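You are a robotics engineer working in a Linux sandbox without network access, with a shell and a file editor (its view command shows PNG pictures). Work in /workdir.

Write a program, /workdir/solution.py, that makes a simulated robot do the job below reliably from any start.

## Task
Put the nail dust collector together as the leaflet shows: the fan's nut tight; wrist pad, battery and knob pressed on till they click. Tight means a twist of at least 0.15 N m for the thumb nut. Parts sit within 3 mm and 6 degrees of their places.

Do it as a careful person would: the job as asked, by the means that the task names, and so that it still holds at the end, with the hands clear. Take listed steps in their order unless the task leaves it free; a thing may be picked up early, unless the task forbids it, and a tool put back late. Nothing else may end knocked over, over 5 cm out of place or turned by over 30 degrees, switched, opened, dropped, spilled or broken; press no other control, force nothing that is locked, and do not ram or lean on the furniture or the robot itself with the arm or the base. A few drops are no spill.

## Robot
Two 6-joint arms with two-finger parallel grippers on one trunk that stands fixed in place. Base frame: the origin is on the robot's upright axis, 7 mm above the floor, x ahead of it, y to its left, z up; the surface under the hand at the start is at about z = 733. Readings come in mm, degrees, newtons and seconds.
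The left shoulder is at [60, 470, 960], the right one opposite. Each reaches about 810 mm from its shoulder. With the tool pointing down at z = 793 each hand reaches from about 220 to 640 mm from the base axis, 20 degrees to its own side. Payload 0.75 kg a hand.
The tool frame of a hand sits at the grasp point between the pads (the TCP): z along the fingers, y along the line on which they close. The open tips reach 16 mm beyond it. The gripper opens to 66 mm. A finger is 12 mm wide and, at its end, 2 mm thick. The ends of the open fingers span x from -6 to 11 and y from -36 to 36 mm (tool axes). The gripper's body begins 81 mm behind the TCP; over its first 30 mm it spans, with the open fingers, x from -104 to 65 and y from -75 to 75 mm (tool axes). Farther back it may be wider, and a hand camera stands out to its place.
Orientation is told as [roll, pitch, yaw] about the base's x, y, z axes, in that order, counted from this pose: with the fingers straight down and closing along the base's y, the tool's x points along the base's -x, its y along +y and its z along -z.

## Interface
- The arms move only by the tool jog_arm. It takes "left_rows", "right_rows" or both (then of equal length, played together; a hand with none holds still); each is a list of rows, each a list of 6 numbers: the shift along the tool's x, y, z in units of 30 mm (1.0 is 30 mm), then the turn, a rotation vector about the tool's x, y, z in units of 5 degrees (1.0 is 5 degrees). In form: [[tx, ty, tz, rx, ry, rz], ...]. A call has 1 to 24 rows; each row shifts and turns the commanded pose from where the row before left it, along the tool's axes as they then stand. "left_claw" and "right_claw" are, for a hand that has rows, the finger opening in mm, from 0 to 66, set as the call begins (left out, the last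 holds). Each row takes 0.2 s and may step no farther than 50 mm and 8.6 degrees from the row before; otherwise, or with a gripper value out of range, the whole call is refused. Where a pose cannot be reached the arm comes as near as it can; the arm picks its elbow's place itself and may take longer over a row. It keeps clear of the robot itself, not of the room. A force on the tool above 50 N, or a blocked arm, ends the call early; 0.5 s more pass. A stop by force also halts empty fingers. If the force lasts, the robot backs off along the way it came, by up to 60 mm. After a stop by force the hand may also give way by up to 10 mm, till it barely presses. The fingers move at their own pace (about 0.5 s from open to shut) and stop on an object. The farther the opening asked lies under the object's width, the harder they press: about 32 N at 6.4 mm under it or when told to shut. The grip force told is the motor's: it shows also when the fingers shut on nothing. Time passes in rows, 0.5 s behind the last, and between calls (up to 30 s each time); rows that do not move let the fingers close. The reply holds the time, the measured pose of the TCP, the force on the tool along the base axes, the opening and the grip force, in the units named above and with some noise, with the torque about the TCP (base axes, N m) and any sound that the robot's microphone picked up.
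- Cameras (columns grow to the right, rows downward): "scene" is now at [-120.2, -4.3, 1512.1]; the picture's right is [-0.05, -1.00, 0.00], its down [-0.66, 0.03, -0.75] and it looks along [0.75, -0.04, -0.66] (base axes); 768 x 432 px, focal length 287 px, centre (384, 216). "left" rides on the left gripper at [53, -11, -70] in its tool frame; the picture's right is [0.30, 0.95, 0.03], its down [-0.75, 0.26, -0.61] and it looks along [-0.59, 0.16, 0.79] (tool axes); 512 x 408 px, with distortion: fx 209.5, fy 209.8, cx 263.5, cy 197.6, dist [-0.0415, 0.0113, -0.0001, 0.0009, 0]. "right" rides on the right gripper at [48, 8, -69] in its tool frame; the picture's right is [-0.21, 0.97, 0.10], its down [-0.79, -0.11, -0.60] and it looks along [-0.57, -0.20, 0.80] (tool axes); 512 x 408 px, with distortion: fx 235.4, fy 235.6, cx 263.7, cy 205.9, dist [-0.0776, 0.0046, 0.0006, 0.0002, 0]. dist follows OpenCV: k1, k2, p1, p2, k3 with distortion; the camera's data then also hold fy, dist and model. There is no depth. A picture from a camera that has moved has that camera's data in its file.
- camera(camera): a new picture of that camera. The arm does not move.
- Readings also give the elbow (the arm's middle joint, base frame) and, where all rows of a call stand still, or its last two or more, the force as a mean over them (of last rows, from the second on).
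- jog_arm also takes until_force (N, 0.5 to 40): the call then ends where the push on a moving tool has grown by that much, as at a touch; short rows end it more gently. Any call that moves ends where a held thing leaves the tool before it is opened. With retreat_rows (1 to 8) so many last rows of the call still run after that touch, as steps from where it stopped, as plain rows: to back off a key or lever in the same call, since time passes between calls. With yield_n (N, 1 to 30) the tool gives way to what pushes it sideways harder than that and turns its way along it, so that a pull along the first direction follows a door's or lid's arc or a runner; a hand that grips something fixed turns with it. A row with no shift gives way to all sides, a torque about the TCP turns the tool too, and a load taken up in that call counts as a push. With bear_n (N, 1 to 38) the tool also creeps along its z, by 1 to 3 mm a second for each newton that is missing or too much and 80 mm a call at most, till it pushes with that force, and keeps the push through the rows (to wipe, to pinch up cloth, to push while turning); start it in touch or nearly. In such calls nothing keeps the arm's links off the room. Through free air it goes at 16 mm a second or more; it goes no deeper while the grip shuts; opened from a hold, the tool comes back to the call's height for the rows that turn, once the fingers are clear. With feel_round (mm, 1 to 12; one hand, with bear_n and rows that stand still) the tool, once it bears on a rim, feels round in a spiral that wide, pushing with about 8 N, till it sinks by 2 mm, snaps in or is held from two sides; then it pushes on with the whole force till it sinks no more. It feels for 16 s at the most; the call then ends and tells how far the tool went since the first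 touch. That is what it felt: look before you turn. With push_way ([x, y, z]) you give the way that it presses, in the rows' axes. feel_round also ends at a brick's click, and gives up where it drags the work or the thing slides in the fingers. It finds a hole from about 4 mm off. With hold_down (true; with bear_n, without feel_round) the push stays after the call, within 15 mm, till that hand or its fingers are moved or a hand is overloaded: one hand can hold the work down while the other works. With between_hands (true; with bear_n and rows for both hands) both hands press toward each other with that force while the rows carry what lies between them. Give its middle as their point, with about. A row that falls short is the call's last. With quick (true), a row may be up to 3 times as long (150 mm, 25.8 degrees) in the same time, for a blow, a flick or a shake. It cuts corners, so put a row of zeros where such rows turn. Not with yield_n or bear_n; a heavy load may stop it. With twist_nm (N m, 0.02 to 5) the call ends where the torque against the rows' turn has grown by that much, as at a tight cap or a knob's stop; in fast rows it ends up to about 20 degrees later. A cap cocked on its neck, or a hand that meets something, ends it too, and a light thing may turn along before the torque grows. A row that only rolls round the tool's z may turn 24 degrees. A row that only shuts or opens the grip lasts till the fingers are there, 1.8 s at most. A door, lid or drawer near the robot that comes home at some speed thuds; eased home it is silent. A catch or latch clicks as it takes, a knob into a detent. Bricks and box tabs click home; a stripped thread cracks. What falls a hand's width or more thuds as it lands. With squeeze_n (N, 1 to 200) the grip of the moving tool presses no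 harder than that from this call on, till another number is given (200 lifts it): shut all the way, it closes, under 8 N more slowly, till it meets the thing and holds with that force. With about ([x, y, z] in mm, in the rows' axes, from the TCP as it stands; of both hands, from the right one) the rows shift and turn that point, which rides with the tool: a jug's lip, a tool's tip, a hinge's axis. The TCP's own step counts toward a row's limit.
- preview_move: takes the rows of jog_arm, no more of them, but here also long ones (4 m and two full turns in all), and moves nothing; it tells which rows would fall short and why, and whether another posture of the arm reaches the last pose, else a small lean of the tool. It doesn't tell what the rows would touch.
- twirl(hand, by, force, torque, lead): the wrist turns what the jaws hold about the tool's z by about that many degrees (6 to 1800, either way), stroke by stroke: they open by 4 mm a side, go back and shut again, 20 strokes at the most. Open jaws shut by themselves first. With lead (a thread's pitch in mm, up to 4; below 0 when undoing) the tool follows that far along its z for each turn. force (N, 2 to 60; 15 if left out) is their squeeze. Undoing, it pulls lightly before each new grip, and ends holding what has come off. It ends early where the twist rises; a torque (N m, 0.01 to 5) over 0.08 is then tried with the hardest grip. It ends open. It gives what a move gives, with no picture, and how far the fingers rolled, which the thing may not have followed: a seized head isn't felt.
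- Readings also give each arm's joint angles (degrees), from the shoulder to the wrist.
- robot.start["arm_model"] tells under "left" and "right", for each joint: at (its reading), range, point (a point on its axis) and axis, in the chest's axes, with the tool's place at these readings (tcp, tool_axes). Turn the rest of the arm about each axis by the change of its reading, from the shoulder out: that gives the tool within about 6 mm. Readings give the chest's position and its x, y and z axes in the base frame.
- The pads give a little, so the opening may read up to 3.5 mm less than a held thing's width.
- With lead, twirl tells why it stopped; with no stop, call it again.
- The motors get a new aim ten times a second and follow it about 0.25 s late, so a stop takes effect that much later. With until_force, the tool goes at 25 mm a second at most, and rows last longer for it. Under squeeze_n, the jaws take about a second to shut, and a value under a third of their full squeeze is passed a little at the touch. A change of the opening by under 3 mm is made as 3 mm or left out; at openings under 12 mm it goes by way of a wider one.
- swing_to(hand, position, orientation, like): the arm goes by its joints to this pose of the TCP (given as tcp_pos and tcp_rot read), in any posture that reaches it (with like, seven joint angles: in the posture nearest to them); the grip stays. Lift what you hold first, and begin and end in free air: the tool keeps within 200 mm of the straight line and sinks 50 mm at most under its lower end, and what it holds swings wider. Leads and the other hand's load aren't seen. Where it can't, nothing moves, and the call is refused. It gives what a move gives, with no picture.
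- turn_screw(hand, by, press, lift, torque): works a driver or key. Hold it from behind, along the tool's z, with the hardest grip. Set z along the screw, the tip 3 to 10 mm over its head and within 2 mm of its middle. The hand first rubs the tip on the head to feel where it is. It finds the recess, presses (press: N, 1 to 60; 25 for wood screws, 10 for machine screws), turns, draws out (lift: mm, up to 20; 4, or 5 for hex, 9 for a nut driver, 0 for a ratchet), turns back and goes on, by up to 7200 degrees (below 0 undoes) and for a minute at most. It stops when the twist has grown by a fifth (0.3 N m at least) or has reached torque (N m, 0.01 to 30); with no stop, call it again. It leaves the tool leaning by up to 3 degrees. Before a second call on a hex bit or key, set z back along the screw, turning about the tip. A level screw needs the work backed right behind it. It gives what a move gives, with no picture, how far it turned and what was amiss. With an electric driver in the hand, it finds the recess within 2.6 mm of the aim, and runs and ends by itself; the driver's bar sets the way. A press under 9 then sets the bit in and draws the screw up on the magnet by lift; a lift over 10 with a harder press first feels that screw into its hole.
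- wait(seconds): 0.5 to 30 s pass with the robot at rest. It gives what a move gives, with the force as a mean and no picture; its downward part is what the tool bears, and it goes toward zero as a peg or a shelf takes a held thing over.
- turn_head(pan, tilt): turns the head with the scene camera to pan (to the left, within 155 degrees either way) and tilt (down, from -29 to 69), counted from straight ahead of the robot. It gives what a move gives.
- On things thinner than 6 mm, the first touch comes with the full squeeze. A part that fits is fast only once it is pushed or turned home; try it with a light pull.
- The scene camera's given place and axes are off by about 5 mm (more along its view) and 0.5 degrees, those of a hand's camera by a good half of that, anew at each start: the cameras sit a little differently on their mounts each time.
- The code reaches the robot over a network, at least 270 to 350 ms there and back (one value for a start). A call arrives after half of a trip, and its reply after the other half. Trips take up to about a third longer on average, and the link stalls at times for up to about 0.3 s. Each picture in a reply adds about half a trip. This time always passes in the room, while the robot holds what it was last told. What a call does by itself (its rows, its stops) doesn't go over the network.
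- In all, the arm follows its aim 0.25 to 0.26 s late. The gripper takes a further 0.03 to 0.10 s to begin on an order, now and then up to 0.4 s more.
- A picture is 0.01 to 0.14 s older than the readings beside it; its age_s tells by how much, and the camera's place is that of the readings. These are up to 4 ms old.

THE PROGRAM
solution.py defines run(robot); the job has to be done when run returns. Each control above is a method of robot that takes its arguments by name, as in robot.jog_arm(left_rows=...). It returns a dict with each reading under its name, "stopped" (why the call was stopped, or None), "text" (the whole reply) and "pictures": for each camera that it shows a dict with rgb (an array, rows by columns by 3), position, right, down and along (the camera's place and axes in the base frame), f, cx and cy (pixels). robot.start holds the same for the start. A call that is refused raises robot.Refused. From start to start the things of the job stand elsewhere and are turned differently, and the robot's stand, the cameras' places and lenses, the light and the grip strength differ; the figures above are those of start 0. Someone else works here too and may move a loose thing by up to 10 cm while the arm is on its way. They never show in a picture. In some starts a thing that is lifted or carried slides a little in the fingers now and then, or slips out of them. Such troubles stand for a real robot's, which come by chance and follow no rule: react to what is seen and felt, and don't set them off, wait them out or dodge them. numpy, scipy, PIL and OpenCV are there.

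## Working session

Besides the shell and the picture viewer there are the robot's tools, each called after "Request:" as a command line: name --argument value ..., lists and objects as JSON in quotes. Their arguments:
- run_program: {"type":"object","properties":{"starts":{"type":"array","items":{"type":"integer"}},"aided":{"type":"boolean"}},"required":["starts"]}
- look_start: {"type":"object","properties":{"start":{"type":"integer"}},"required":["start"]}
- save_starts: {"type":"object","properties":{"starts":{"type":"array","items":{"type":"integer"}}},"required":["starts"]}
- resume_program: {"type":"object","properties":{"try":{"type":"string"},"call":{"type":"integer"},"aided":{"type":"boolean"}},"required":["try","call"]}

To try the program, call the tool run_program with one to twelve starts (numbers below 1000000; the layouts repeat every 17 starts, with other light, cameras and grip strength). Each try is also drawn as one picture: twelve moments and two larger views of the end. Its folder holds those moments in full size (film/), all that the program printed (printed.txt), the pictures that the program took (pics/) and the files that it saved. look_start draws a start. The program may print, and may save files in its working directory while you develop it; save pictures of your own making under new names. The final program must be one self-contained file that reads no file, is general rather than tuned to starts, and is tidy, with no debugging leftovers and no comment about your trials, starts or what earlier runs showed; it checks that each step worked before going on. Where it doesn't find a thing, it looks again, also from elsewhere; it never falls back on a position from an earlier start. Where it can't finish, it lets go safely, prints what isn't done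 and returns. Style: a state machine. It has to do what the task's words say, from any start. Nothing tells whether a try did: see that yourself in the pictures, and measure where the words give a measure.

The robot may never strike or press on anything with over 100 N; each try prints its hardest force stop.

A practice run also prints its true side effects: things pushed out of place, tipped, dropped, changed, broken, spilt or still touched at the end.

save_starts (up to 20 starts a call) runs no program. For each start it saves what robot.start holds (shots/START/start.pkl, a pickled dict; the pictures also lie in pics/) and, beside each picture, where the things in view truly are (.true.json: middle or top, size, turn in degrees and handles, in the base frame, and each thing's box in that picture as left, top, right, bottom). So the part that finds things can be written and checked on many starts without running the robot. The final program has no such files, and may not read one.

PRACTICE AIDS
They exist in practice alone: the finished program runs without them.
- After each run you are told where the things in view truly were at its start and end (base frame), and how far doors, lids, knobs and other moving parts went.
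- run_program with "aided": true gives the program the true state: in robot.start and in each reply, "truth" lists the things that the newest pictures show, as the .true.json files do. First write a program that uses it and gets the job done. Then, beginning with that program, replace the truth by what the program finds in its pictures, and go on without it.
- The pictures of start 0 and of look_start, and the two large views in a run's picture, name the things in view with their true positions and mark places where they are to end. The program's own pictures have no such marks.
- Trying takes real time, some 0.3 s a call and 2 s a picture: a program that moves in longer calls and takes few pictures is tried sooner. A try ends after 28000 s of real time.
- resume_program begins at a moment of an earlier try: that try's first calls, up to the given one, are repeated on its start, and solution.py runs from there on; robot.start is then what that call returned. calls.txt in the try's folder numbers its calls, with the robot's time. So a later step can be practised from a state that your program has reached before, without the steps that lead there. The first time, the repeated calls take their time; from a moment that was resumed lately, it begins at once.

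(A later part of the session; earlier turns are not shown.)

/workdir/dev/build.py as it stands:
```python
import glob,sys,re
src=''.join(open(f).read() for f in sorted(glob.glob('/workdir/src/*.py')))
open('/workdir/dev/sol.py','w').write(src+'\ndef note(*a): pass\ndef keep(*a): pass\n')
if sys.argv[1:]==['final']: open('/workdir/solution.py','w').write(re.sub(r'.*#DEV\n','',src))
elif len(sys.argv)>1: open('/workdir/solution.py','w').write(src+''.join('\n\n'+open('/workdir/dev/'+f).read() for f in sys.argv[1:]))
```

```bash
cd /workdir && cat src/a_geometry.py src/f_arm.py
```

```text
"""Puts the nail dust collector together with two arms.

The scene camera finds the parts, the hand cameras measure them by fitting edge
models, and a state machine (class Job) takes them to their seats in the order of
the leaflet. Lengths are in mm, angles in degrees, and poses are 4 x 4 matrices.
"""
import itertools
import math
from collections import Counter, defaultdict, namedtuple

import cv2
import numpy as np


# ---------------------------------------------------------------- geometry

UP = np.array([0.0, 0.0, 1.0])


def shift(x=0.0, y=0.0, z=0.0):
    pose = np.eye(4)
    pose[:3, 3] = x, y, z
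    return pose


def turn(x=0.0, y=0.0, z=0.0):
    """The pose that turns by the rotation vector (x, y, z)."""
    pose = np.eye(4)
    pose[:3, :3] = cv2.Rodrigues(np.radians([x, y, z]))[0]
    return pose


def nudge(step):
    """The pose of a six-vector: a shift and a rotation vector."""
    pose = turn(*step[3:])
    pose[:3, 3] = step[:3]
    return pose


def inverse(pose):
    back = np.zeros(pose.shape)
    back[..., :3, :3] = pose[..., :3, :3].swapaxes(-1, -2)
    back[..., :3, 3:] = -back[..., :3, :3] @ pose[..., :3, 3:]
    back[..., 3, 3] = 1
    return back


def between(first, second):
    """The six-vector that leads from the first pose to the second, in the first one's axes."""
    step = inverse(first) @ second
    return np.r_[step[:3, 3], np.degrees(cv2.Rodrigues(step[:3, :3])[0].ravel())]


def place(pose, points):
    return np.asarray(points, float) @ pose[:3, :3].T + pose[:3, 3]


def scaled(pose, scale):
    pose = pose.copy()
    pose[..., :3, 3] *= scale
    return pose


def length(vectors):
    return np.linalg.norm(vectors, axis=-1)


def unit(vectors):
    return vectors / (length(vectors)[..., None] + 1e-9)


def bearing(vector):
    return np.degrees(np.arctan2(vector[1], vector[0]))


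def arccos(value):
    return np.degrees(np.arccos(np.clip(value, -1, 1)))


def ring(count):
    """Unit vectors spread evenly round the z axis."""
    angles = np.arange(count) * 2 * np.pi / count
    return np.c_[np.cos(angles), np.sin(angles), np.zeros(count)]


def lattice(low, high, pitch):
    """Points that fill a box, its corners included."""
    axes = [np.linspace(a, b, math.ceil((b - a) / pitch) + 1) for a, b in zip(low, high)]
    return np.stack(np.meshgrid(*axes, indexing='ij'), -1).reshape(-1, len(low))


class Box:
    def __init__(self, low, high):
        self.low, self.high = np.array(low, float), np.array(high, float)

    def distance(self, points):
        beyond = np.maximum(self.low - points, points - self.high)
        return length(np.maximum(beyond, 0)) + np.minimum(beyond.max(-1), 0)

    def hides(self, points, eye):
        rays = np.where(np.abs(eye - points) < 1e-6, 1e-6, eye - points)
        a, b = (self.low + 0.4 - points) / rays, (self.high - 0.4 - points) / rays
        return np.maximum(np.minimum(a, b).max(1), 0) < np.minimum(np.maximum(a, b).min(1), 1)

    def cloud(self):
        return lattice(self.low, self.high, 20)


class Drum:
    """An upright cylinder."""

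    def __init__(self, radius, bottom, top, x=0.0, y=0.0):
        self.radius, self.bottom, self.top, self.axis = radius, bottom, top, np.array([x, y])

    def distance(self, points):
        beyond = np.c_[length(points[:, :2] - self.axis) - self.radius,
                       np.maximum(self.bottom - points[:, 2], points[:, 2] - self.top)]
        return length(np.maximum(beyond, 0)) + np.minimum(beyond.max(-1), 0)

    def hides(self, points, eye):
        rays = np.where(np.abs(eye - points) < 1e-6, 1e-6, eye - points)
        a, b = ((z - points[:, 2]) / rays[:, 2] for z in (self.bottom + 0.4, self.top - 0.4))
        enter, leave = np.maximum(np.minimum(a, b), 0), np.minimum(np.maximum(a, b), 1)
        start, along = points[:, :2] - self.axis, rays[:, :2]
        nearest = np.clip(-(start * along).sum(1) / (along ** 2).sum(1), enter, leave)
        return (enter < leave) & (length(start + along * nearest[:, None]) < self.radius - 0.4)

    def cloud(self):
        disc = np.vstack([ring(12) * self.radius, ring(5) * self.radius / 2])
        return np.vstack([disc + [*self.axis, z] for z in (self.bottom, self.top)])


# ---------------------------------------------------------------- moving an arm

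class Setback(Exception):
    """A step that did not work out, and from which the job can go on another way."""


class Arm:
    """Drives one arm by its joints.

    The joints stick and rest off their aim. Coming in along the same short run-up makes that offset (lag)
    repeat, so that it can be measured and aimed off; and a joint that is left alone stays where it is."""
    RUN_UP = np.array([0.8, -4.2, -1.5, -1.3, 1.3, 1.3])
    SCATTER = np.array([0.1, 0.15, 0.2, 0.1, 0.13, 0.13])  # by how much a joint misses after its run-up
    SLIP = np.array([-0.06, 0.17, 0.12, 0, 0, 0])  # how far a joint gives when it is first shaken by the others
    SINKING = np.array([0.0, 0.25, 0.55, 0.1, -0.25, -0.1])  # where the joints rest from their aim after a small move down
    STIFFNESS = np.array([4.5, 4.5, 5.0, 2.0, 2.0, 2.0])  # N m per degree

    def __init__(self, robot, side, calibration):
        self.robot, self.side, self.calibration = robot, side, calibration
        self.home = backward(side, shift(300, 450 * np.sign(SHOULDERS[side][1]), 1050) @ turn(y=180))
        self.lags = np.array([self.trail(self.home, -self.RUN_UP)] * 2)
        self.clicked, self.other = False, None
        self.first_shot = robot.start['pictures'][side]
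        self.read(robot.start)
        self.lose_aim()

    def read(self, reply):
        self.joints = backward(self.side, read_pose(reply[self.side + '_tcp_pos'], reply[self.side + '_tcp_rot']))
        self.opening = max(0.0, reply[self.side + '_grip_width'])
        self.force = np.array(reply[self.side + '_wrist_force'])
        self.clicked |= any(sound in reply['text'].partition('heard')[2] for sound in ('click', 'snap'))

    def lose_aim(self):
        """After a move that ended by itself, the pose that the motors aim at is only roughly known."""
        self.aim, self.aim_known = self.joints, False

    @property
    def tool(self):
        return self.calibration.tool(self.side, self.joints)

    def solve(self, tools):
        return self.calibration.joints(self.side, tools)

    def shot(self):
        return self.robot.camera(camera=self.side)['pictures'][self.side]

    def look(self):
        return self.calibration.picture(self.side, self.joints, self.shot(), self.opening)

    def edges_in_view(self, joints, opening, shape, pose, screens):
        """How many edge points of the shape the hand camera would see."""
        picture = self.calibration.picture(self.side, joints, self.first_shot, opening)
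        return picture.shows(picture.pixels(shape.seen_from(pose, picture.eye, screens)[0])).sum()

    def swing(self, joints):
        pose, sign = forward(self.side, joints), -np.sign(SHOULDERS[self.side][1])
        self.read(self.robot.swing_to(hand=self.side, position=pose[:3, 3].tolist(), orientation=np.array(pose_angles(pose)).tolist(),
                                      like=np.insert(joints * (sign, 1, 1, sign, 1, sign), 2, 0).tolist()))
        self.aim, self.aim_known = joints, True
        if np.abs(self.joints - joints).max() > 6:
            self.lose_aim()
            raise Setback('the arm did not get there')

    def jog(self, rows, **options):
        reply = self.robot.jog_arm(**{self.side + '_rows': rows}, **options)
        self.read(reply)
        if reply['stopped']:
            self.other.lose_aim()  # a stop resets the aims of both arms
        return reply

    def follow(self, waypoints, pace=30.0, opening=None, pause=1):
        """Moves the aim through these joint angles by at most `pace` mm a row."""
        poses = [forward(self.side, self.aim)]
        for start, end in zip([self.aim] + waypoints, waypoints):
            for count in itertools.count(1):
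                leg = [forward(self.side, joints) for joints in np.linspace(start, end, count + 1)]
                steps = np.array([between(*pair) for pair in zip(leg, leg[1:])])
                if length(steps[:, :3]).max() <= pace and length(steps[:, 3:]).max() <= 8.4:
                    break
            poses += leg[1:]
        rows = [(between(*pair) / (30, 30, 30, 5, 5, 5)).tolist() for pair in zip(poses, poses[1:])] + [[0.0] * 6] * pause
        claw = {} if opening is None else {self.side + '_claw': float(np.clip(opening, 0, 66))}
        for first in range(0, len(rows), 24):
            reply = self.jog(rows[first:first + 24], **claw)
            if reply['stopped'] or 'out of reach' in reply['text']:
                self.lose_aim()
                raise Setback(reply['stopped'] or 'out of reach')
        self.aim = ([self.aim] + waypoints)[-1]

    def grip(self, opening):
        self.follow([], opening=opening, pause=5)

    def slide(self, vector, pace=8.0):
        """Moves the tool along a straight line."""
        shares = np.linspace(0, 1, math.ceil(length(vector) / 20) + 1)[1:]
        self.glide([self.solve(shift(*np.multiply(vector, share)) @ self.tool) for share in shares], pace)

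    def trail(self, joints, heading):
        """About how far the joints rest from their aim after a move in these directions."""
        reach = length((forward(self.side, joints)[:3, 3] - SHOULDERS[self.side])[:2])
        return np.where(np.less(heading, 0), (0.15, reach / 205, 1.0, 0.15, 0.3, 0.15), (-0.15, 0.3, -0.1, -0.25, -0.25, -0.15))

    def glide(self, waypoints, pace=8.0, opening=None):
        """Takes the joints themselves through the waypoints, with the aim running ahead of them."""
        aims, at = [], self.joints
        offset = np.clip(at - self.aim, self.trail(at, 1), self.trail(at, -1))
        for goal in np.clip(waypoints, JOINT_RANGE[0] - 2, JOINT_RANGE[1] + 2):
            before, offset = offset, np.where(np.abs(goal - at) > 0.15, self.trail(goal, goal - at), offset)
            aims += [at - offset] * int(np.abs(offset - before).max() > 0.35) + [goal - offset]
            at = goal
        self.follow(aims, pace, opening)

    def motion(self, point):
        """For each joint, how a degree of it shifts a point that rides with the tool, and turns the tool."""
        local = inverse(self.tool) @ shift(*point)
        return np.array([between(shift(*point), self.calibration.tool(self.side, self.joints + step) @ local)
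                         for step in np.eye(6) * 0.1]) * 10

    def settle(self, goal, point, tolerance):
        """Corrects the joints that promise most, again and again, till the tool is at the goal.

        tolerance: how far the point may be off sideways and in height, and the tool in tilt and in yaw."""
        scale, local = np.array(tolerance)[[0, 0, 1, 2, 2, 3]], inverse(goal) @ shift(*point)
        sets = np.array([(1,) * 6, *list(itertools.product((0, 1), (0,), *[(0, 1)] * 4))[1:]])
        last, all_moved = np.inf, True
        for attempt in range(12):
            miss = between(shift(*point), self.tool @ local) / scale
            if length(miss) < 1 + attempt / 7:
                break
            if attempt > 5 and all_moved and length(miss[:3] * scale[:3]) > 7:
                raise Setback('something is in the way')
            slopes, options = (self.motion((self.tool @ local)[:3, 3]) / scale).T, []
            for moved in sets if all_moved or length(miss) < max(3, 0.6 * last) else sets[:1]:
                slip = self.SLIP * (1 - moved) * (1 if all_moved else 0.3)
                change = -np.linalg.pinv(slopes * moved) @ (miss + slopes @ slip)
                scatter = np.square(slopes * (moved * self.SCATTER + slip)).sum() / 2
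                options.append((length(miss + slopes @ (change + slip)) ** 2 + scatter, moved, change))
            _, moved, change = min(options, key=lambda option: option[0])
            lag, last, all_moved = self.lags[moved[1]], length(miss), moved.all()
            aim = np.where(moved, self.joints + change - lag, self.aim)
            self.follow([aim + self.RUN_UP * moved * share for share in ((1, 1, 0.6, 0.25, 0) if all_moved else (1, 1, -0.15, 0))])
            lag[:] = np.clip(lag + np.clip(self.joints - aim - lag, -0.5, 0.5) * moved * 0.4, -1.4, 1.4)
            note('  moved', ''.join(map(str, moved)), between(shift(*point), self.tool @ local))  #DEV
        note('settled', attempt, miss * scale)  #DEV

    def creep(self, vector, point):
        """Shifts a point that rides with the tool a little way down or aside, by the shoulder and the wrist alone."""
        change = np.linalg.pinv(self.motion(point)[:, [0, 1, 2, 5]].T * (0, 1, 0, 1, 1, 1)) @ (*vector, 0)
        self.follow([self.joints + change + np.clip(change, -0.2, 0.2) * (0, 0, 0, 1, 1, 1) - self.SINKING], 5)

    def descend(self, goal, point, tolerance, height, overshoot):
        """Settles that high over the goal, on the arc along which the shoulder then takes the point there."""
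        local = place(inverse(goal), point)
        self.glide([self.solve(shift(z=height + 14) @ goal)], 5)
        way = self.motion(place(self.tool, local))[1, :3]
        way /= way[2]
        self.settle(shift(*way * height) @ goal, point + way * height, tolerance)
        self.creep(way * (point[2] - overshoot - place(self.tool, local)[2]), place(self.tool, local))

    def feel_round(self):
        reply = self.jog([[0.0] * 6] * 4, bear_n=5, feel_round=4, push_way=(-self.tool[2, :3]).tolist())
        note('feel', self.force, reply['text'].split('head pan')[1][20:].replace('\n', ' | ')[:150])  #DEV
        self.relax()

    def relax(self):
        self.swing(self.joints - (self.trail(self.joints, 1) + self.trail(self.joints, -1)) / 2)

    def roll(self, angle, step=24.0, **options):
        """Turns the last joint alone to that angle; tells whether it got there without a stop."""
        count = math.ceil(abs(angle - self.aim[5]) / step + 0.01)
        reply = self.jog([[0.0] * 5 + [float(angle - self.aim[5]) / count / 5]] * count, **options)
        note('roll', angle, options, self.joints[5], np.array(reply[self.side + '_moment']) * 100, self.opening, reply['text'].split('head pan')[1][20:].replace('\n', ' | ')[:150]) if options else None  #DEV
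        self.aim = np.r_[self.aim[:5], angle]
        if reply['stopped']:
            self.relax()
        return not reply['stopped']

    def strain(self, force, point, aside=(0, 0)):
        """Aims so that the tool, moved aside from where it is, pushes straight down with that force at a point in its own frame."""
        motion = self.motion(place(self.tool, point))[:, 2]
        slack = self.trail(self.joints, -motion) * (np.abs(motion) > 0.7)
        self.follow([self.solve(shift(*aside) @ self.tool) - slack - np.degrees(motion * force) / 1000 / self.STIFFNESS], 3)

    def push(self, point, most, depth=np.inf):
        """Pushes down ever harder and against any drift, till there is a click or the point has sunk that deep or slides off."""
        first, tip = self.tool, (0, 0, TIP)
        for force in [*range(6, most + 1, 5)] + [most] * 2 * (most > 0):
            sunk, drift = (place(first, point) - place(self.tool, point))[2], (place(self.tool, tip) - place(first, tip))[:2]
            if self.clicked or sunk > depth or length(drift) > 6:
                break
            self.strain(force, point, -2 * drift)
            note('  push', force, self.force, place(self.tool, tip) - place(first, tip), self.clicked)  #DEV
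        self.relax()
```

Request:
run_program --starts '[101,102,103,104,105,106]'

```text
start 101: the program ran to its end; ended at 1320 s after 547 calls; force stops 0; side effects: none; picture: runs/042_start101/film.png
truly, at the start (base frame, mm): dust collector base middle [420.0, -72.0, 765.0], turned 175.0 degrees; black fan rotor middle [573.0, 52.0, 754.0], turned 19.0 degrees; white fan duct middle [610.0, 270.0, 781.0], turned -59.0 degrees; teal carbon filter middle [341.0, -311.0, 752.0], turned -162.0 degrees; yellow pleated filter middle [488.0, -329.0, 752.0], turned 81.0 degrees; metal grille middle [344.0, -465.0, 752.0], turned 163.0 degrees; thumb nut middle [442.0, -438.0, 751.0], turned -119.0 degrees; pink wrist pad middle [517.0, -460.0, 762.0], turned 90.0 degrees; blue battery pack middle [391.0, 185.0, 756.0], turned 0.0 degrees; black speed knob middle [369.0, 54.0, 753.0], turned -31.0 degrees; filter board middle [418.0, -397.0, 748.0], turned -90.0 degrees; duct board middle [479.0, 168.0, 746.0], turned -96.0 degrees
truly, at the end (base frame, mm): dust collector base middle [413.0, -78.0, 765.0], turned 161.0 degrees; white fan duct middle [449.0, -90.0, 793.0], turned 161.0 degrees; yellow pleated filter middle [445.0, -101.0, 820.0], turned 161.0 degrees; metal grille middle [446.0, -100.0, 835.0], turned 161.0 degrees; pink wrist pad middle [467.0, -37.0, 836.0], turned 161.0 degrees; blue battery pack middle [342.0, -90.0, 790.0], turned -19.0 degrees; black speed knob middle [364.0, -26.0, 787.0], turned 14.0 degrees; filter board middle [418.0, -397.0, 748.0], turned -90.0 degrees
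grille: it is not where it was
The collector is assembled.

start 102: the program ran to its end; ended at 1795 s after 680 calls; force stops 0; side effects: none; picture: runs/042_start102/film.png
truly, at the start (base frame, mm): dust collector base middle [526.0, 29.0, 759.0], turned -168.0 degrees; black fan rotor middle [584.0, 183.0, 748.0], turned -47.0 degrees; white fan duct middle [508.0, 364.0, 777.0], turned 47.0 degrees; teal carbon filter middle [477.0, -335.0, 746.0], turned 8.0 degrees; yellow pleated filter middle [435.0, -205.0, 746.0], turned 104.0 degrees; metal grille middle [615.0, -144.0, 746.0], turned 116.0 degrees; thumb nut middle [403.0, 164.0, 739.0], turned -66.0 degrees; pink wrist pad middle [627.0, -289.0, 756.0], turned -76.0 degrees; blue battery pack middle [389.0, 451.0, 750.0], turned -170.0 degrees; black speed knob middle [690.0, -240.0, 741.0], turned -60.0 degrees; duct board middle [499.0, 330.0, 740.0], turned -103.0 degrees
truly, at the end (base frame, mm): dust collector base middle [336.0, -5.0, 759.0], turned 159.0 degrees; white fan duct middle [372.0, -18.0, 788.0], turned 159.0 degrees; teal carbon filter middle [368.0, -29.0, 800.0], turned -21.0 degrees; yellow pleated filter middle [368.0, -29.0, 815.0], turned 159.0 degrees; metal grille middle [368.0, -30.0, 830.0], turned 159.0 degrees; pink wrist pad middle [392.0, 35.0, 832.0], turned -21.0 degrees; blue battery pack middle [263.0, -13.0, 785.0], turned -20.0 degrees; black speed knob middle [288.0, 51.0, 782.0], turned 124.0 degrees; duct board middle [499.0, 330.0, 740.0], turned -103.0 degrees; filter board middle [516.0, -244.0, 742.0], turned -79.0 degrees
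base: it is not where it was
duct: it does not go in
duct: it does not go in
duct: it does not go in
duct: it does not go in
The collector is assembled.

start 103: the program ran to its end; ended at 1659 s after 516 calls; force stops 0; side effects: none; picture: runs/042_start103/film.png
truly, at the start (base frame, mm): dust collector base middle [479.0, -39.0, 763.0], turned -87.0 degrees; black fan rotor middle [563.0, 155.0, 751.0], turned 128.0 degrees; white fan duct middle [584.0, 414.0, 779.0], turned 15.0 degrees; teal carbon filter middle [333.0, -243.0, 749.0], turned 163.0 degrees; yellow pleated filter middle [402.0, -399.0, 749.0], turned -147.0 degrees; metal grille middle [538.0, -219.0, 749.0], turned 148.0 degrees; thumb nut middle [300.0, 8.0, 742.0], turned -158.0 degrees; pink wrist pad middle [641.0, -392.0, 757.0], turned -96.0 degrees; blue battery pack middle [378.0, 266.0, 753.0], turned 81.0 degrees; black speed knob middle [679.0, -263.0, 745.0], turned 56.0 degrees; duct board middle [458.0, 260.0, 743.0], turned -91.0 degrees
truly, at the end (base frame, mm): dust collector base middle [346.0, -13.0, 763.0], turned -79.0 degrees; white fan duct middle [339.0, 25.0, 792.0], turned -79.0 degrees; teal carbon filter middle [351.0, 27.0, 803.0], turned 101.0 degrees; yellow pleated filter middle [237.0, 26.0, 785.0], turned 101.0 degrees; metal grille middle [538.0, -219.0, 749.0], turned 148.0 degrees; pink wrist pad middle [641.0, -392.0, 757.0], turned -96.0 degrees; blue battery pack middle [378.0, 266.0, 753.0], turned 81.0 degrees; black speed knob middle [679.0, -263.0, 745.0], turned 56.0 degrees; filter board middle [490.0, -317.0, 745.0], turned -83.0 degrees; duct board middle [458.0, 260.0, 743.0], turned -91.0 degrees
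nut: stopped in row 11 (left hand): the held thing left the tool; the commanded pose is now the measured one
nut: it is not where it was
yellow filter: stopped in row 8 (right hand): the held thing left the tool; the commanded pose is now the measured one
yellow filter: no grasp reaches it
yellow filter: no grasp reaches it
yellow filter: no grasp reaches it
yellow filter: no grasp reaches it
yellow filter: no grasp reaches it
yellow filter: no grasp reaches it
yellow filter: no grasp reaches it
yellow filter: no grasp reaches it
yellow filter: no grasp reaches it
yellow filter: no grasp reaches it
yellow filter: no grasp reaches it
Not done: yellow filter, grille, pad, battery, knob

start 104: the program ran to its end; ended at 1572 s after 595 calls; force stops 0; side effects: none; picture: runs/042_start104/film.png
truly, at the start (base frame, mm): dust collector base middle [494.0, -124.0, 763.0], turned -80.0 degrees; black fan rotor middle [542.0, 151.0, 751.0], turned -104.0 degrees; white fan duct middle [560.0, 300.0, 780.0], turned 168.0 degrees; teal carbon filter middle [328.0, -319.0, 749.0], turned 180.0 degrees; yellow pleated filter middle [549.0, -323.0, 749.0], turned -150.0 degrees; metal grille middle [425.0, -482.0, 749.0], turned 6.0 degrees; thumb nut middle [420.0, 68.0, 748.0], turned 48.0 degrees; pink wrist pad middle [569.0, -471.0, 759.0], turned 90.0 degrees; blue battery pack middle [416.0, 278.0, 753.0], turned -174.0 degrees; black speed knob middle [679.0, -365.0, 744.0], turned 106.0 degrees; duct board middle [473.0, 203.0, 743.0], turned -86.0 degrees; filter board middle [467.0, -404.0, 745.0], turned -90.0 degrees
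truly, at the end (base frame, mm): dust collector base middle [364.0, -110.0, 763.0], turned -58.0 degrees; white fan duct middle [342.0, -78.0, 792.0], turned -58.0 degrees; yellow pleated filter middle [352.0, -72.0, 819.0], turned -58.0 degrees; metal grille middle [352.0, -72.0, 835.0], turned 122.0 degrees; pink wrist pad middle [294.0, -109.0, 836.0], turned 122.0 degrees; blue battery pack middle [429.0, -148.0, 788.0], turned -58.0 degrees; black speed knob middle [369.0, -185.0, 785.0], turned -160.0 degrees; filter board middle [466.0, -403.0, 745.0], turned -90.0 degrees; duct board middle [473.0, 203.0, 743.0], turned -86.0 degrees
knob: the collector is not where it was
knob: the collector is not where it was
knob: the collector is not where it was
knob: the collector is not where it was
knob: the collector is not where it was
knob: the collector is not where it was
knob: the collector is not where it was
knob: the collector is not where it was
knob: the collector is not where it was
The collector is assembled.

start 105: the program ran to its end; ended at 1695 s after 647 calls; force stops 0; side effects: none; picture: runs/042_start105/film.png
truly, at the start (base frame, mm): dust collector base middle [443.0, -115.0, 770.0], turned 3.0 degrees; black fan rotor middle [472.0, 108.0, 759.0], turned 43.0 degrees; white fan duct middle [520.0, 298.0, 787.0], turned -117.0 degrees; teal carbon filter middle [411.0, -445.0, 757.0], turned 9.0 degrees; yellow pleated filter middle [517.0, -273.0, 757.0], turned 98.0 degrees; metal grille middle [407.0, -315.0, 757.0], turned -174.0 degrees; thumb nut middle [318.0, 83.0, 756.0], turned -83.0 degrees; pink wrist pad middle [569.0, -411.0, 767.0], turned 100.0 degrees; blue battery pack middle [351.0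, 178.0, 761.0], turned -177.0 degrees; black speed knob middle [512.0, -436.0, 758.0], turned 179.0 degrees; duct board middle [392.0, 202.0, 751.0], turned -86.0 degrees; filter board middle [462.0, -363.0, 753.0], turned -81.0 degrees; leaflet middle [715.0, -21.0, 877.0], turned -84.0 degrees
truly, at the end (base frame, mm): dust collector base middle [363.0, -59.0, 770.0], turned -25.0 degrees; white fan duct middle [330.0, -43.0, 799.0], turned -25.0 degrees; yellow pleated filter middle [334.0, -33.0, 825.0], turned 155.0 degrees; metal grille middle [335.0, -32.0, 840.0], turned 155.0 degrees; pink wrist pad middle [307.0, -93.0, 841.0], turned 156.0 degrees; blue battery pack middle [435.0, -54.0, 796.0], turned 155.0 degrees; black speed knob middle [407.0, -116.0, 792.0], turned 85.0 degrees; filter board middle [462.0, -364.0, 753.0], turned -81.0 degrees; duct board middle [392.0, 202.0, 751.0], turned -86.0 degrees
duct: the collector is not where it was
duct: the collector is not where it was
duct: the collector is not where it was
duct: the collector is not where it was
teal filter: it does not go in
grille: it is not on its seat
grille: the collector is not where it was
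grille: the collector is not where it was
grille: the collector is not where it was
grille: the collector is not where it was
The collector is assembled.

start 106: the program ran to its end; ended at 1447 s after 565 calls; force stops 0; side effects: none; picture: runs/042_start106/film.png
truly, at the start (base frame, mm): dust collector base middle [421.0, 32.0, 766.0], turned 107.0 degrees; black fan rotor middle [640.0, -331.0, 755.0], turned -90.0 degrees; white fan duct middle [485.0, 457.0, 784.0], turned -76.0 degrees; teal carbon filter middle [389.0, -204.0, 752.0], turned -109.0 degrees; yellow pleated filter middle [437.0, 261.0, 753.0], turned 101.0 degrees; metal grille middle [627.0, -80.0, 751.0], turned 86.0 degrees; thumb nut middle [363.0, 153.0, 746.0], turned -176.0 degrees; pink wrist pad middle [708.0, -267.0, 758.0], turned -13.0 degrees; blue battery pack middle [490.0, -273.0, 757.0], turned -31.0 degrees; black speed knob middle [633.0, 258.0, 754.0], turned 179.0 degrees; filter board middle [484.0, 336.0, 749.0], turned -72.0 degrees
truly, at the end (base frame, mm): dust collector base middle [353.0, -4.0, 766.0], turned 88.0 degrees; white fan duct middle [352.0, -42.0, 795.0], turned 88.0 degrees; yellow pleated filter middle [340.0, -41.0, 824.0], turned -92.0 degrees; metal grille middle [342.0, -41.0, 839.0], turned 88.0 degrees; pink wrist pad middle [408.0, -44.0, 838.0], turned 88.0 degrees; blue battery pack middle [321.0, 63.0, 792.0], turned -93.0 degrees; black speed knob middle [389.0, 60.0, 788.0], turned 161.0 degrees; filter board middle [484.0, 336.0, 749.0], turned -72.0 degrees; duct board middle [558.0, -257.0, 747.0], turned -90.0 degrees
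The collector is assembled.
```

View /workdir/runs/042_start103/film.png

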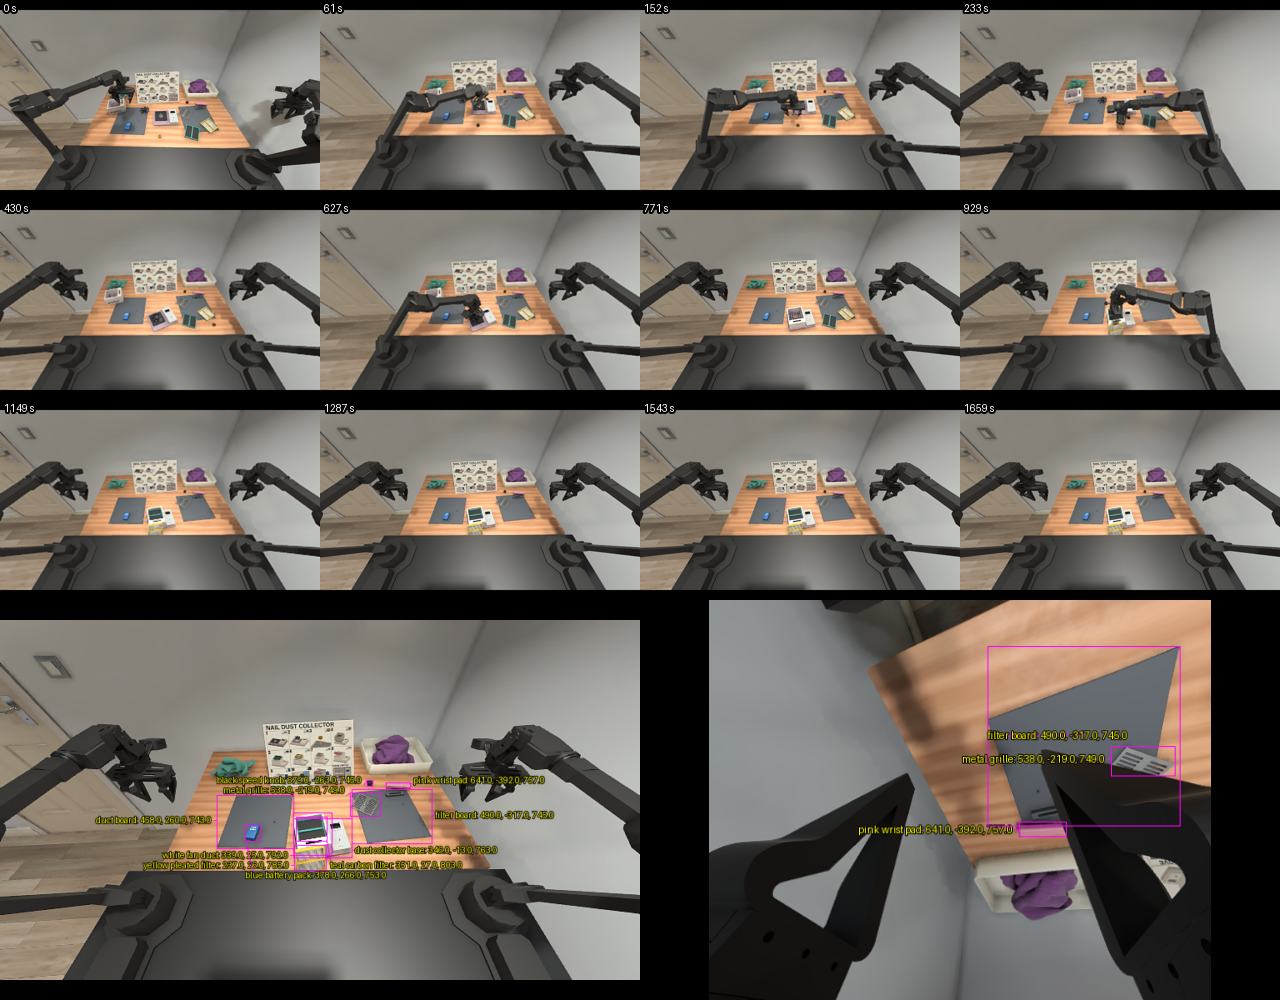

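```bash
cd /workdir && cp -r src dev/src_042 && ls runs/042_start103 runs/042_start103/film && ls runs/042_start103/pics | tail -30 && tail -5 runs/042_start103/calls.txt
```

```text
runs/042_start103:
calls.txt
film
film.png
pics
printed.txt
solution.py

runs/042_start103/film:
00_0s.png
01_61s.png
02_152s.png
03_233s.png
04_430s.png
05_627s.png
06_771s.png
07_929s.png
08_1149s.png
09_1287s.png
10_1543s.png
11_1659s.png
524_left.json
524_left.png
526_left.json
526_left.png
528_left.json
528_left.png
533_scene.json
533_scene.png
535_left.json
535_left.png
537_left.json
537_left.png
539_left.json
539_left.png
544_scene.json
544_scene.png
546_left.json
546_left.png
548_left.json
548_left.png
550_left.json
550_left.png
555_scene.json
555_scene.png
557_left.json
557_left.png
559_left.json
559_left.png
561_left.json
561_left.png
512 1641.2 s camera
513 1647.6 s swing_to
514 1649.4 s jog_arm
515 1653.4 s jog_arm
516 1658.7 s jog_arm
```

```bash
cd /workdir && python - <<'E'
import cv2,numpy as np
d='runs/042_start103/pics/'
ims=[cv2.imread(d+n) for n in ('557_left.png','559_left.png','561_left.png')]
cv2.imwrite('pics/a.png',np.hstack(ims))
E
cat src/g_bench.py
```

```text
# ---------------------------------------------------------------- the bench

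def hand_cloud(opening):
    """Points on the fingers, and round the gripper's body, its camera and the wrist with some room to spare."""
    sections = np.array(FINGER)[::-1]
    finger = [(np.interp(z, sections[:, 0], sections[:, i]), np.interp(z, sections[:, 0], sections[:, j]) + opening / 2, z)
              for z in (TIP, 4, -8, -20, -32, -48, -64) for i in (1, 2) for j in (3, 4)]
    return np.vstack([finger, np.multiply(finger, (1, -1, 1)), lattice((-110, -80, -118), (70, 80, -75), 45),
                      lattice((35, -35, -55), (72, 35, -55), 40), lattice((-45, -45, -240), (45, 45, -160), 90)])


def shutting_cloud(width, play):
    """Points on the hand when it is open round that width, and on the way that its fingertips take as they shut."""
    opening = min(66.0, width + play)
    way = lattice((PAD_MIDDLE - PAD_HALF, width / 2 + 2, TIP), (PAD_MIDDLE + PAD_HALF, opening / 2, TIP), 6)
    return np.vstack([hand_cloud(opening), way, way * (1, -1, 1)])


def hand_shape(opening):
    """Boxes round the fingers, the gripper's body, its camera and the wrist."""
    finger = hand_cloud(opening)[:28].reshape(7, 4, 3)
    pieces = [np.vstack(finger[i:i + 2]) * (1, side, 1) for i in range(6) for side in (-1, 1)]
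    return Shape(*[Box(piece.min(0), piece.max(0)) for piece in pieces], Box((-104, -75, -118), (65, 75, -70)),
                 Box((35, -35, -80), (72, 35, -55)), Box((-45, -45, -240), (45, 45, -118)))


def lying(name, rest):
    """The stance of a part that may lie on the table or on a board."""
    return [(shift(z=0.0 if name == 'base' else BOARD / 2) @ rest.pose, rest.period)]


def opened(mask, size):
    """The mask without what is narrower than so many cells."""
    return cv2.morphologyEx(mask.astype(np.uint8), cv2.MORPH_OPEN, np.ones((size, size))) > 0


class Bench:
    """Where the things are, and where the table is free."""
    LOW, HIGH, PITCH = np.array([200.0, -700.0]), np.array([840.0, 700.0]), 4.0

    def __init__(self):
        self.shapes, self.poses = dict(SHAPES), {}
        self.fitted = []  # the base and what is on it
        self.fixed = ['base']  # those of them that are known to sit right and cannot spin
        self.overview = None  # the newest picture of the scene camera

    def move(self, name, pose):
        """Notes a new pose; the base and what is fitted to it move as one."""
        change = pose @ np.linalg.inv(self.poses.setdefault(name, pose))
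        for other in self.fitted if name in self.fitted else [name]:
            self.poses[other] = change @ self.poses[other]

    def look_of(self, name):
        if name != 'base' or 'duct' not in self.fixed:
            return SHAPES[name]
        return Assembly([(SHAPES[piece], inverse(self.poses['base']) @ self.poses[piece]) for piece in self.fixed])

    def loose(self):
        return [name for name in PARTS if name in self.poses and name not in self.fitted]

    def others(self, *names):
        return [(self.shapes[name], pose) for name, pose in self.poses.items() if name not in names]

    def clearance(self, frames, cloud, *ignored):
        """For each frame, how far the cloud placed there stays from the table and from the things."""
        points = cloud @ frames[:, :3, :3].swapaxes(1, 2) + frames[:, None, :3, 3]
        least = np.minimum(5 * (points[..., 2].min(1) + HEIGHT_DOUBT), 40)
        for shape, pose in self.others(*ignored):
            corners = place(pose, shape.cloud())
            near = ((points > corners.min(0) - 40) & (points < corners.max(0) + 40)).all(2)
            np.minimum.at(least, np.nonzero(near)[0], shape.distance(place(inverse(pose), points[near])))
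        return least

    def depth(self, frame, cloud, *ignored):
        """How far the cloud can sink before it meets something."""
        depths = np.arange(0, 400, 2.0)
        return depths[np.argmax(self.clearance(np.array([shift(z=-depth) @ frame for depth in depths]), cloud, *ignored) < 3)]

    def bears(self, name, pose):
        """Whether the part could rest like that: about as low as on a bare table, or else against something."""
        points, tallest = place(pose, SHAPES[name].cloud()), max(place(rest.pose, SHAPES[name].cloud())[:, 2].max() for rest in PARTS[name].rests)
        return points[:, 2].max() < tallest + 35 or any(
            shape.distance(place(inverse(at), points)).min() < 20 for shape, at in self.others(name, 'wall', *BOARDS))

    def surface(self, name):
        """Raises a thing that seems to lie in the table or in a board."""
        floor = BOARD * any(self.sample(self.footprint(board), SHAPES[name].middle(self.poses[name])) for board in BOARDS)
        self.move(name, shift(z=max(floor - 1 - place(self.poses[name], SHAPES[name].cloud())[:, 2].min(), 0)) @ self.poses[name])

    def candidates(self, name, screens):
        """Poses at which the overview seems to show the thing, best first, leaving out what the screens explain."""
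        shape, eye, found = self.look_of(name), self.overview.eye, []
        blobs = self.specks if name in ('nut', 'knob') else self.things
        for rest, y in itertools.product(PARTS[name].rests, (-430, 0, 430)):
            for score, pose in search(self.overview, shape, lying(name, rest), (520, y), (290, 225), 12):
                inner = (place(pose, shape.cloud()) + shape.middle(pose)) / 2
                ground = inner - (inner - eye) * ((inner[:, 2] - BOARD) / (inner[:, 2] - eye[2]))[:, None]
                taken = [screen.hides(place(inverse(at), ground), place(inverse(at), eye)) for screen, at in screens]
                if np.mean(np.any(taken, 0)) < 0.5 and self.sample(self.beyond, pose[:3, 3]) < 190:
                    match = fit(shape, pose, [self.overview], (8, 8, 0.1, 0.1, 0.1, 6), (3, 2, 2))
                    outlying = max(pose[0, 3] - self.poses['leaflet'][0, 3] + 80, 0) / 250 + self.sample(self.beyond, pose[:3, 3]) / 600
                    found.append((score + 0.3 * (match.share + self.sample(blobs, ground).mean()) - outlying, match.pose))
        return [pose for _, pose in sorted(found, key=lambda item: -item[0])]

    def changes(self, earlier, tools):
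        """Points on the table or the collector where the overview differs from an earlier one, but for the parked hands."""
        new, old = (picture.plan_view(self.LOW, self.HIGH, self.PITCH, 10)[0] for picture in (self.overview, earlier))
        changed = opened(length(new - old - np.median(new - old, (0, 1))) > 0.3, 3) & (self.beyond < 190)
        for tool in tools:
            changed &= ~self.cells_under(self.shadow(place(tool, hand_cloud(66))), 8)
        points = []
        for cell in cv2.connectedComponentsWithStats(cv2.dilate(changed.astype(np.uint8), np.ones((5, 5))))[3][1:]:
            ground = np.r_[self.LOW + self.PITCH * cell[::-1], 10]
            ray = np.linspace(ground + (self.overview.eye - ground) / 6, ground, 20)
            gaps = [SHAPES[name].distance(place(inverse(self.poses[name]), ray)) for name in self.fitted]
            points.append(ray[np.argmax(np.min([ray[:, 2], *gaps], 0) < 11)])
        return points

    def survey(self):
        """Seeks everything in the overview."""
        self.poses = {name: self.poses[name] for name in self.fitted}
        self.poses.update({name: self.find_board(name) for name in BOARDS}, trunk=np.eye(4), leaflet=self.find_leaflet())
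        self.map_surfaces()
        if self.fitted:
            self.follow_collector()
        for name in ('base', 'yellow filter', 'teal filter', 'duct', 'pad', 'battery', 'nut', 'grille', 'rotor', 'knob'):
            found = [] if name in self.poses else self.candidates(name, self.others())
            if found:
                self.poses[name] = found[0]
        self.map_clutter()
        self.map_wall()
        keep(self.overview.pose, {name: pose for name, pose in self.poses.items() if name in SHAPES})  #DEV

    def follow_collector(self):
        """Moves the collector if the overview shows it clearly better somewhere else."""
        known = self.poses['base']
        matches = [fit(self.look_of('base'), pose, [self.overview], (8, 8, 0.1, 0.1, 0.1, 3), (4, 3, 2, 2))
                   for pose in [known] + self.candidates('base', self.others(*self.fitted))[:3]]
        best = max(matches, key=lambda match: match.share)
        note('follow', [round(m.share, 2) for m in matches], between(known, best.pose))  #DEV
        if best.share > max(0.55, matches[0].share + 0.08) and length(between(known, best.pose)) > 15:
            self.move('base', best.pose)

    def find_board(self, name):
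        shape = SHAPES[name]
        guesses = [pose for _, pose in search(self.overview, shape, [(turn(z=-120), 60)], (470, 310 * BOARDS[name]), (140, 200), 4)]
        return max((fit(shape, pose, [self.overview], (30, 30, 0.1, 0.1, 0.1, 8), (4, 3, 2, 2)) for pose in guesses),
                   key=lambda match: match.share * match.count).pose

    def find_leaflet(self):
        shape = SHAPES['leaflet']
        guesses = [pose for y in (-200, 0, 200) for _, pose in search(self.overview, shape, [(turn(z=-125), 70)], (760, y), (170, 110), 2)]
        return max((fit(shape, pose, [self.overview], (30, 30, 3, 0.3, 0.3, 8)) for pose in guesses),
                   key=lambda match: match.share * match.count).pose

    def map_surfaces(self):
        """Maps how far each cell lies beyond the area that the boards and the leaflet span, and where things cover it."""
        cells = np.argwhere(np.any([self.footprint(name) for name in (*BOARDS, 'leaflet')], 0))[:, ::-1]
        hull = cv2.convexHull(np.vstack([cells, cells * (1, 0)]).astype(np.int32))
        colours, shown = self.overview.plan_view(self.LOW, self.HIGH, self.PITCH, 0)
        self.beyond = cv2.distanceTransform(cv2.fillConvexPoly(np.ones(shown.shape, np.uint8), hull, 0), cv2.DIST_L2, 5) * self.PITCH
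        colours = cv2.GaussianBlur(colours, (0, 0), 0.7)
        brightness, hue = colours.mean(2), colours - colours.mean(2, keepdims=True)
        warmth, inside = hue[..., 0] - hue[..., 2], (self.beyond < 40) & (self.footprint('leaflet', True) == 0)
        wood_hue = np.median(hue[inside & (warmth > np.percentile(warmth[inside], 65))], 0)
        slate_hue = np.median(hue[inside & (warmth < np.percentile(warmth[inside], 30))], 0)
        off_wood, off_slate = (length(hue - other) / length(wood_hue - slate_hue) for other in (wood_hue, slate_hue))
        wood = off_wood < np.where(colours[..., 0] > log_colour(235), 0.6, 0.35)  # where red is overexposed, wood looks paler
        slate = (off_slate < 0.25) & (cv2.morphologyEx(brightness, cv2.MORPH_GRADIENT, np.ones((3, 3))) < 0.1)
        slate &= brightness < np.median(brightness[inside & slate]) + 0.3
        self.things = opened(~(wood | slate) | ~shown, 3)
        self.specks = self.things & ~opened(self.things, 11)
        self.bulky = opened(~wood, 9)

    def map_clutter(self):
        """Puts boxes round whatever else stands at the far side of the table."""
        unknown = opened(self.bulky & ~np.any([self.footprint(name, True) for name in self.poses], 0), 5)
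        unknown[:int((self.poses['leaflet'][0, 3] - 70 - self.LOW[0]) / self.PITCH)], unknown[-1] = False, True
        corners = [self.LOW + self.PITCH * np.array([unknown[:, column:column + 14].any(1).argmax(), column])
                   for column in range(0, unknown.shape[1], 14)]
        self.shapes['clutter'] = Shape(*[Box((x + 6, y, 0), (x + 200, y + 14 * self.PITCH, 75)) for x, y in corners])
        self.poses['clutter'] = np.eye(4)

    def map_wall(self):
        """Puts boxes where the table ends at the wall on the right."""
        edges = self.LOW[1] + self.PITCH * (self.bulky & (self.beyond > 100))[:, :self.bulky.shape[1] // 2].sum(1)
        near, far = np.median(edges[25:65]) - 15, np.median(edges[65:105]) - 15
        self.shapes['wall'] = Shape(Box((260, near - 60, 0), (460, near, 500)), Box((460, far - 60, 0), (900, far, 500)))
        self.poses['wall'] = np.eye(4)

    def sample(self, layer, points):
        cells = np.clip(np.rint((points[..., :2] - self.LOW) / self.PITCH), 0, np.array(layer.shape) - 1).astype(int)
        return layer[cells[..., 0], cells[..., 1]]

    def shadow(self, points):
        """Where on the table the scene camera sees the points."""
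        eye = self.overview.eye
        return eye + (points - eye) * (eye[2] / (eye[2] - points[:, 2:]))

    def footprint(self, name, shadow=False):
        """The cells that the thing covers; with shadow, also those that it hides from the scene camera."""
        points = place(self.poses[name], SHAPES[name].cloud())
        return self.cells_under(np.vstack([points, self.shadow(points)]), 6) if shadow else self.cells_under(points, 2)

    def cells_under(self, points, rim):
        hull = cv2.convexHull(np.rint((points[:, :2] - self.LOW) / self.PITCH).astype(np.int32)[:, ::-1].copy())
        cells = np.zeros(((self.HIGH - self.LOW) / self.PITCH).astype(int), np.uint8)
        return cv2.polylines(cv2.fillConvexPoly(cells, hull, 1), [hull], True, 1, rim) > 0

    def room(self, height, *lifted):
        """For each cell, how far the table (or, at their height, the boards) is free round it once those things are lifted."""
        free = ~self.things
        for name in sorted(self.poses.keys() & {'leaflet', *PARTS}, key=lambda name: name not in lifted):
            free[self.footprint(name, name in lifted)] = name in lifted
        for name in BOARDS:
            for fixture in SHAPES[name].solids[1:]:
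                free &= ~self.cells_under(place(self.poses[name], fixture.cloud()), 2)
        free &= (np.any([self.footprint(name) for name in BOARDS], 0) == (height > 0)) & (self.beyond < 85)
        return cv2.distanceTransform(np.pad(free, 1).astype(np.uint8), cv2.DIST_L2, 5)[1:-1, 1:-1] * self.PITCH
```

View /workdir/pics/a.png

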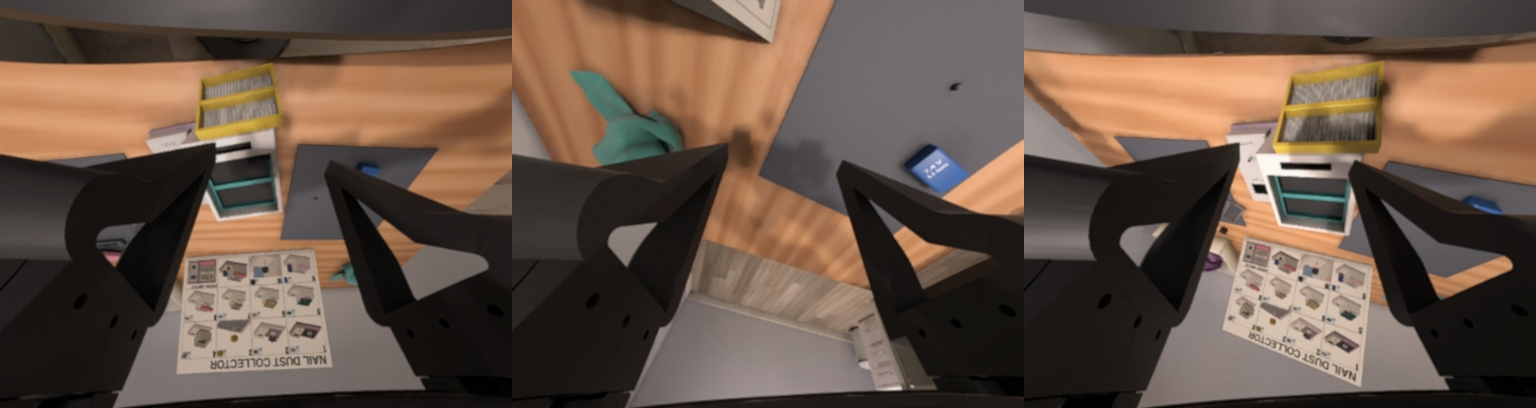

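```bash
cd /workdir/dev && python build.py hook.py && cd .. && python -c "import solution" && echo ok
```

```text
ok
```

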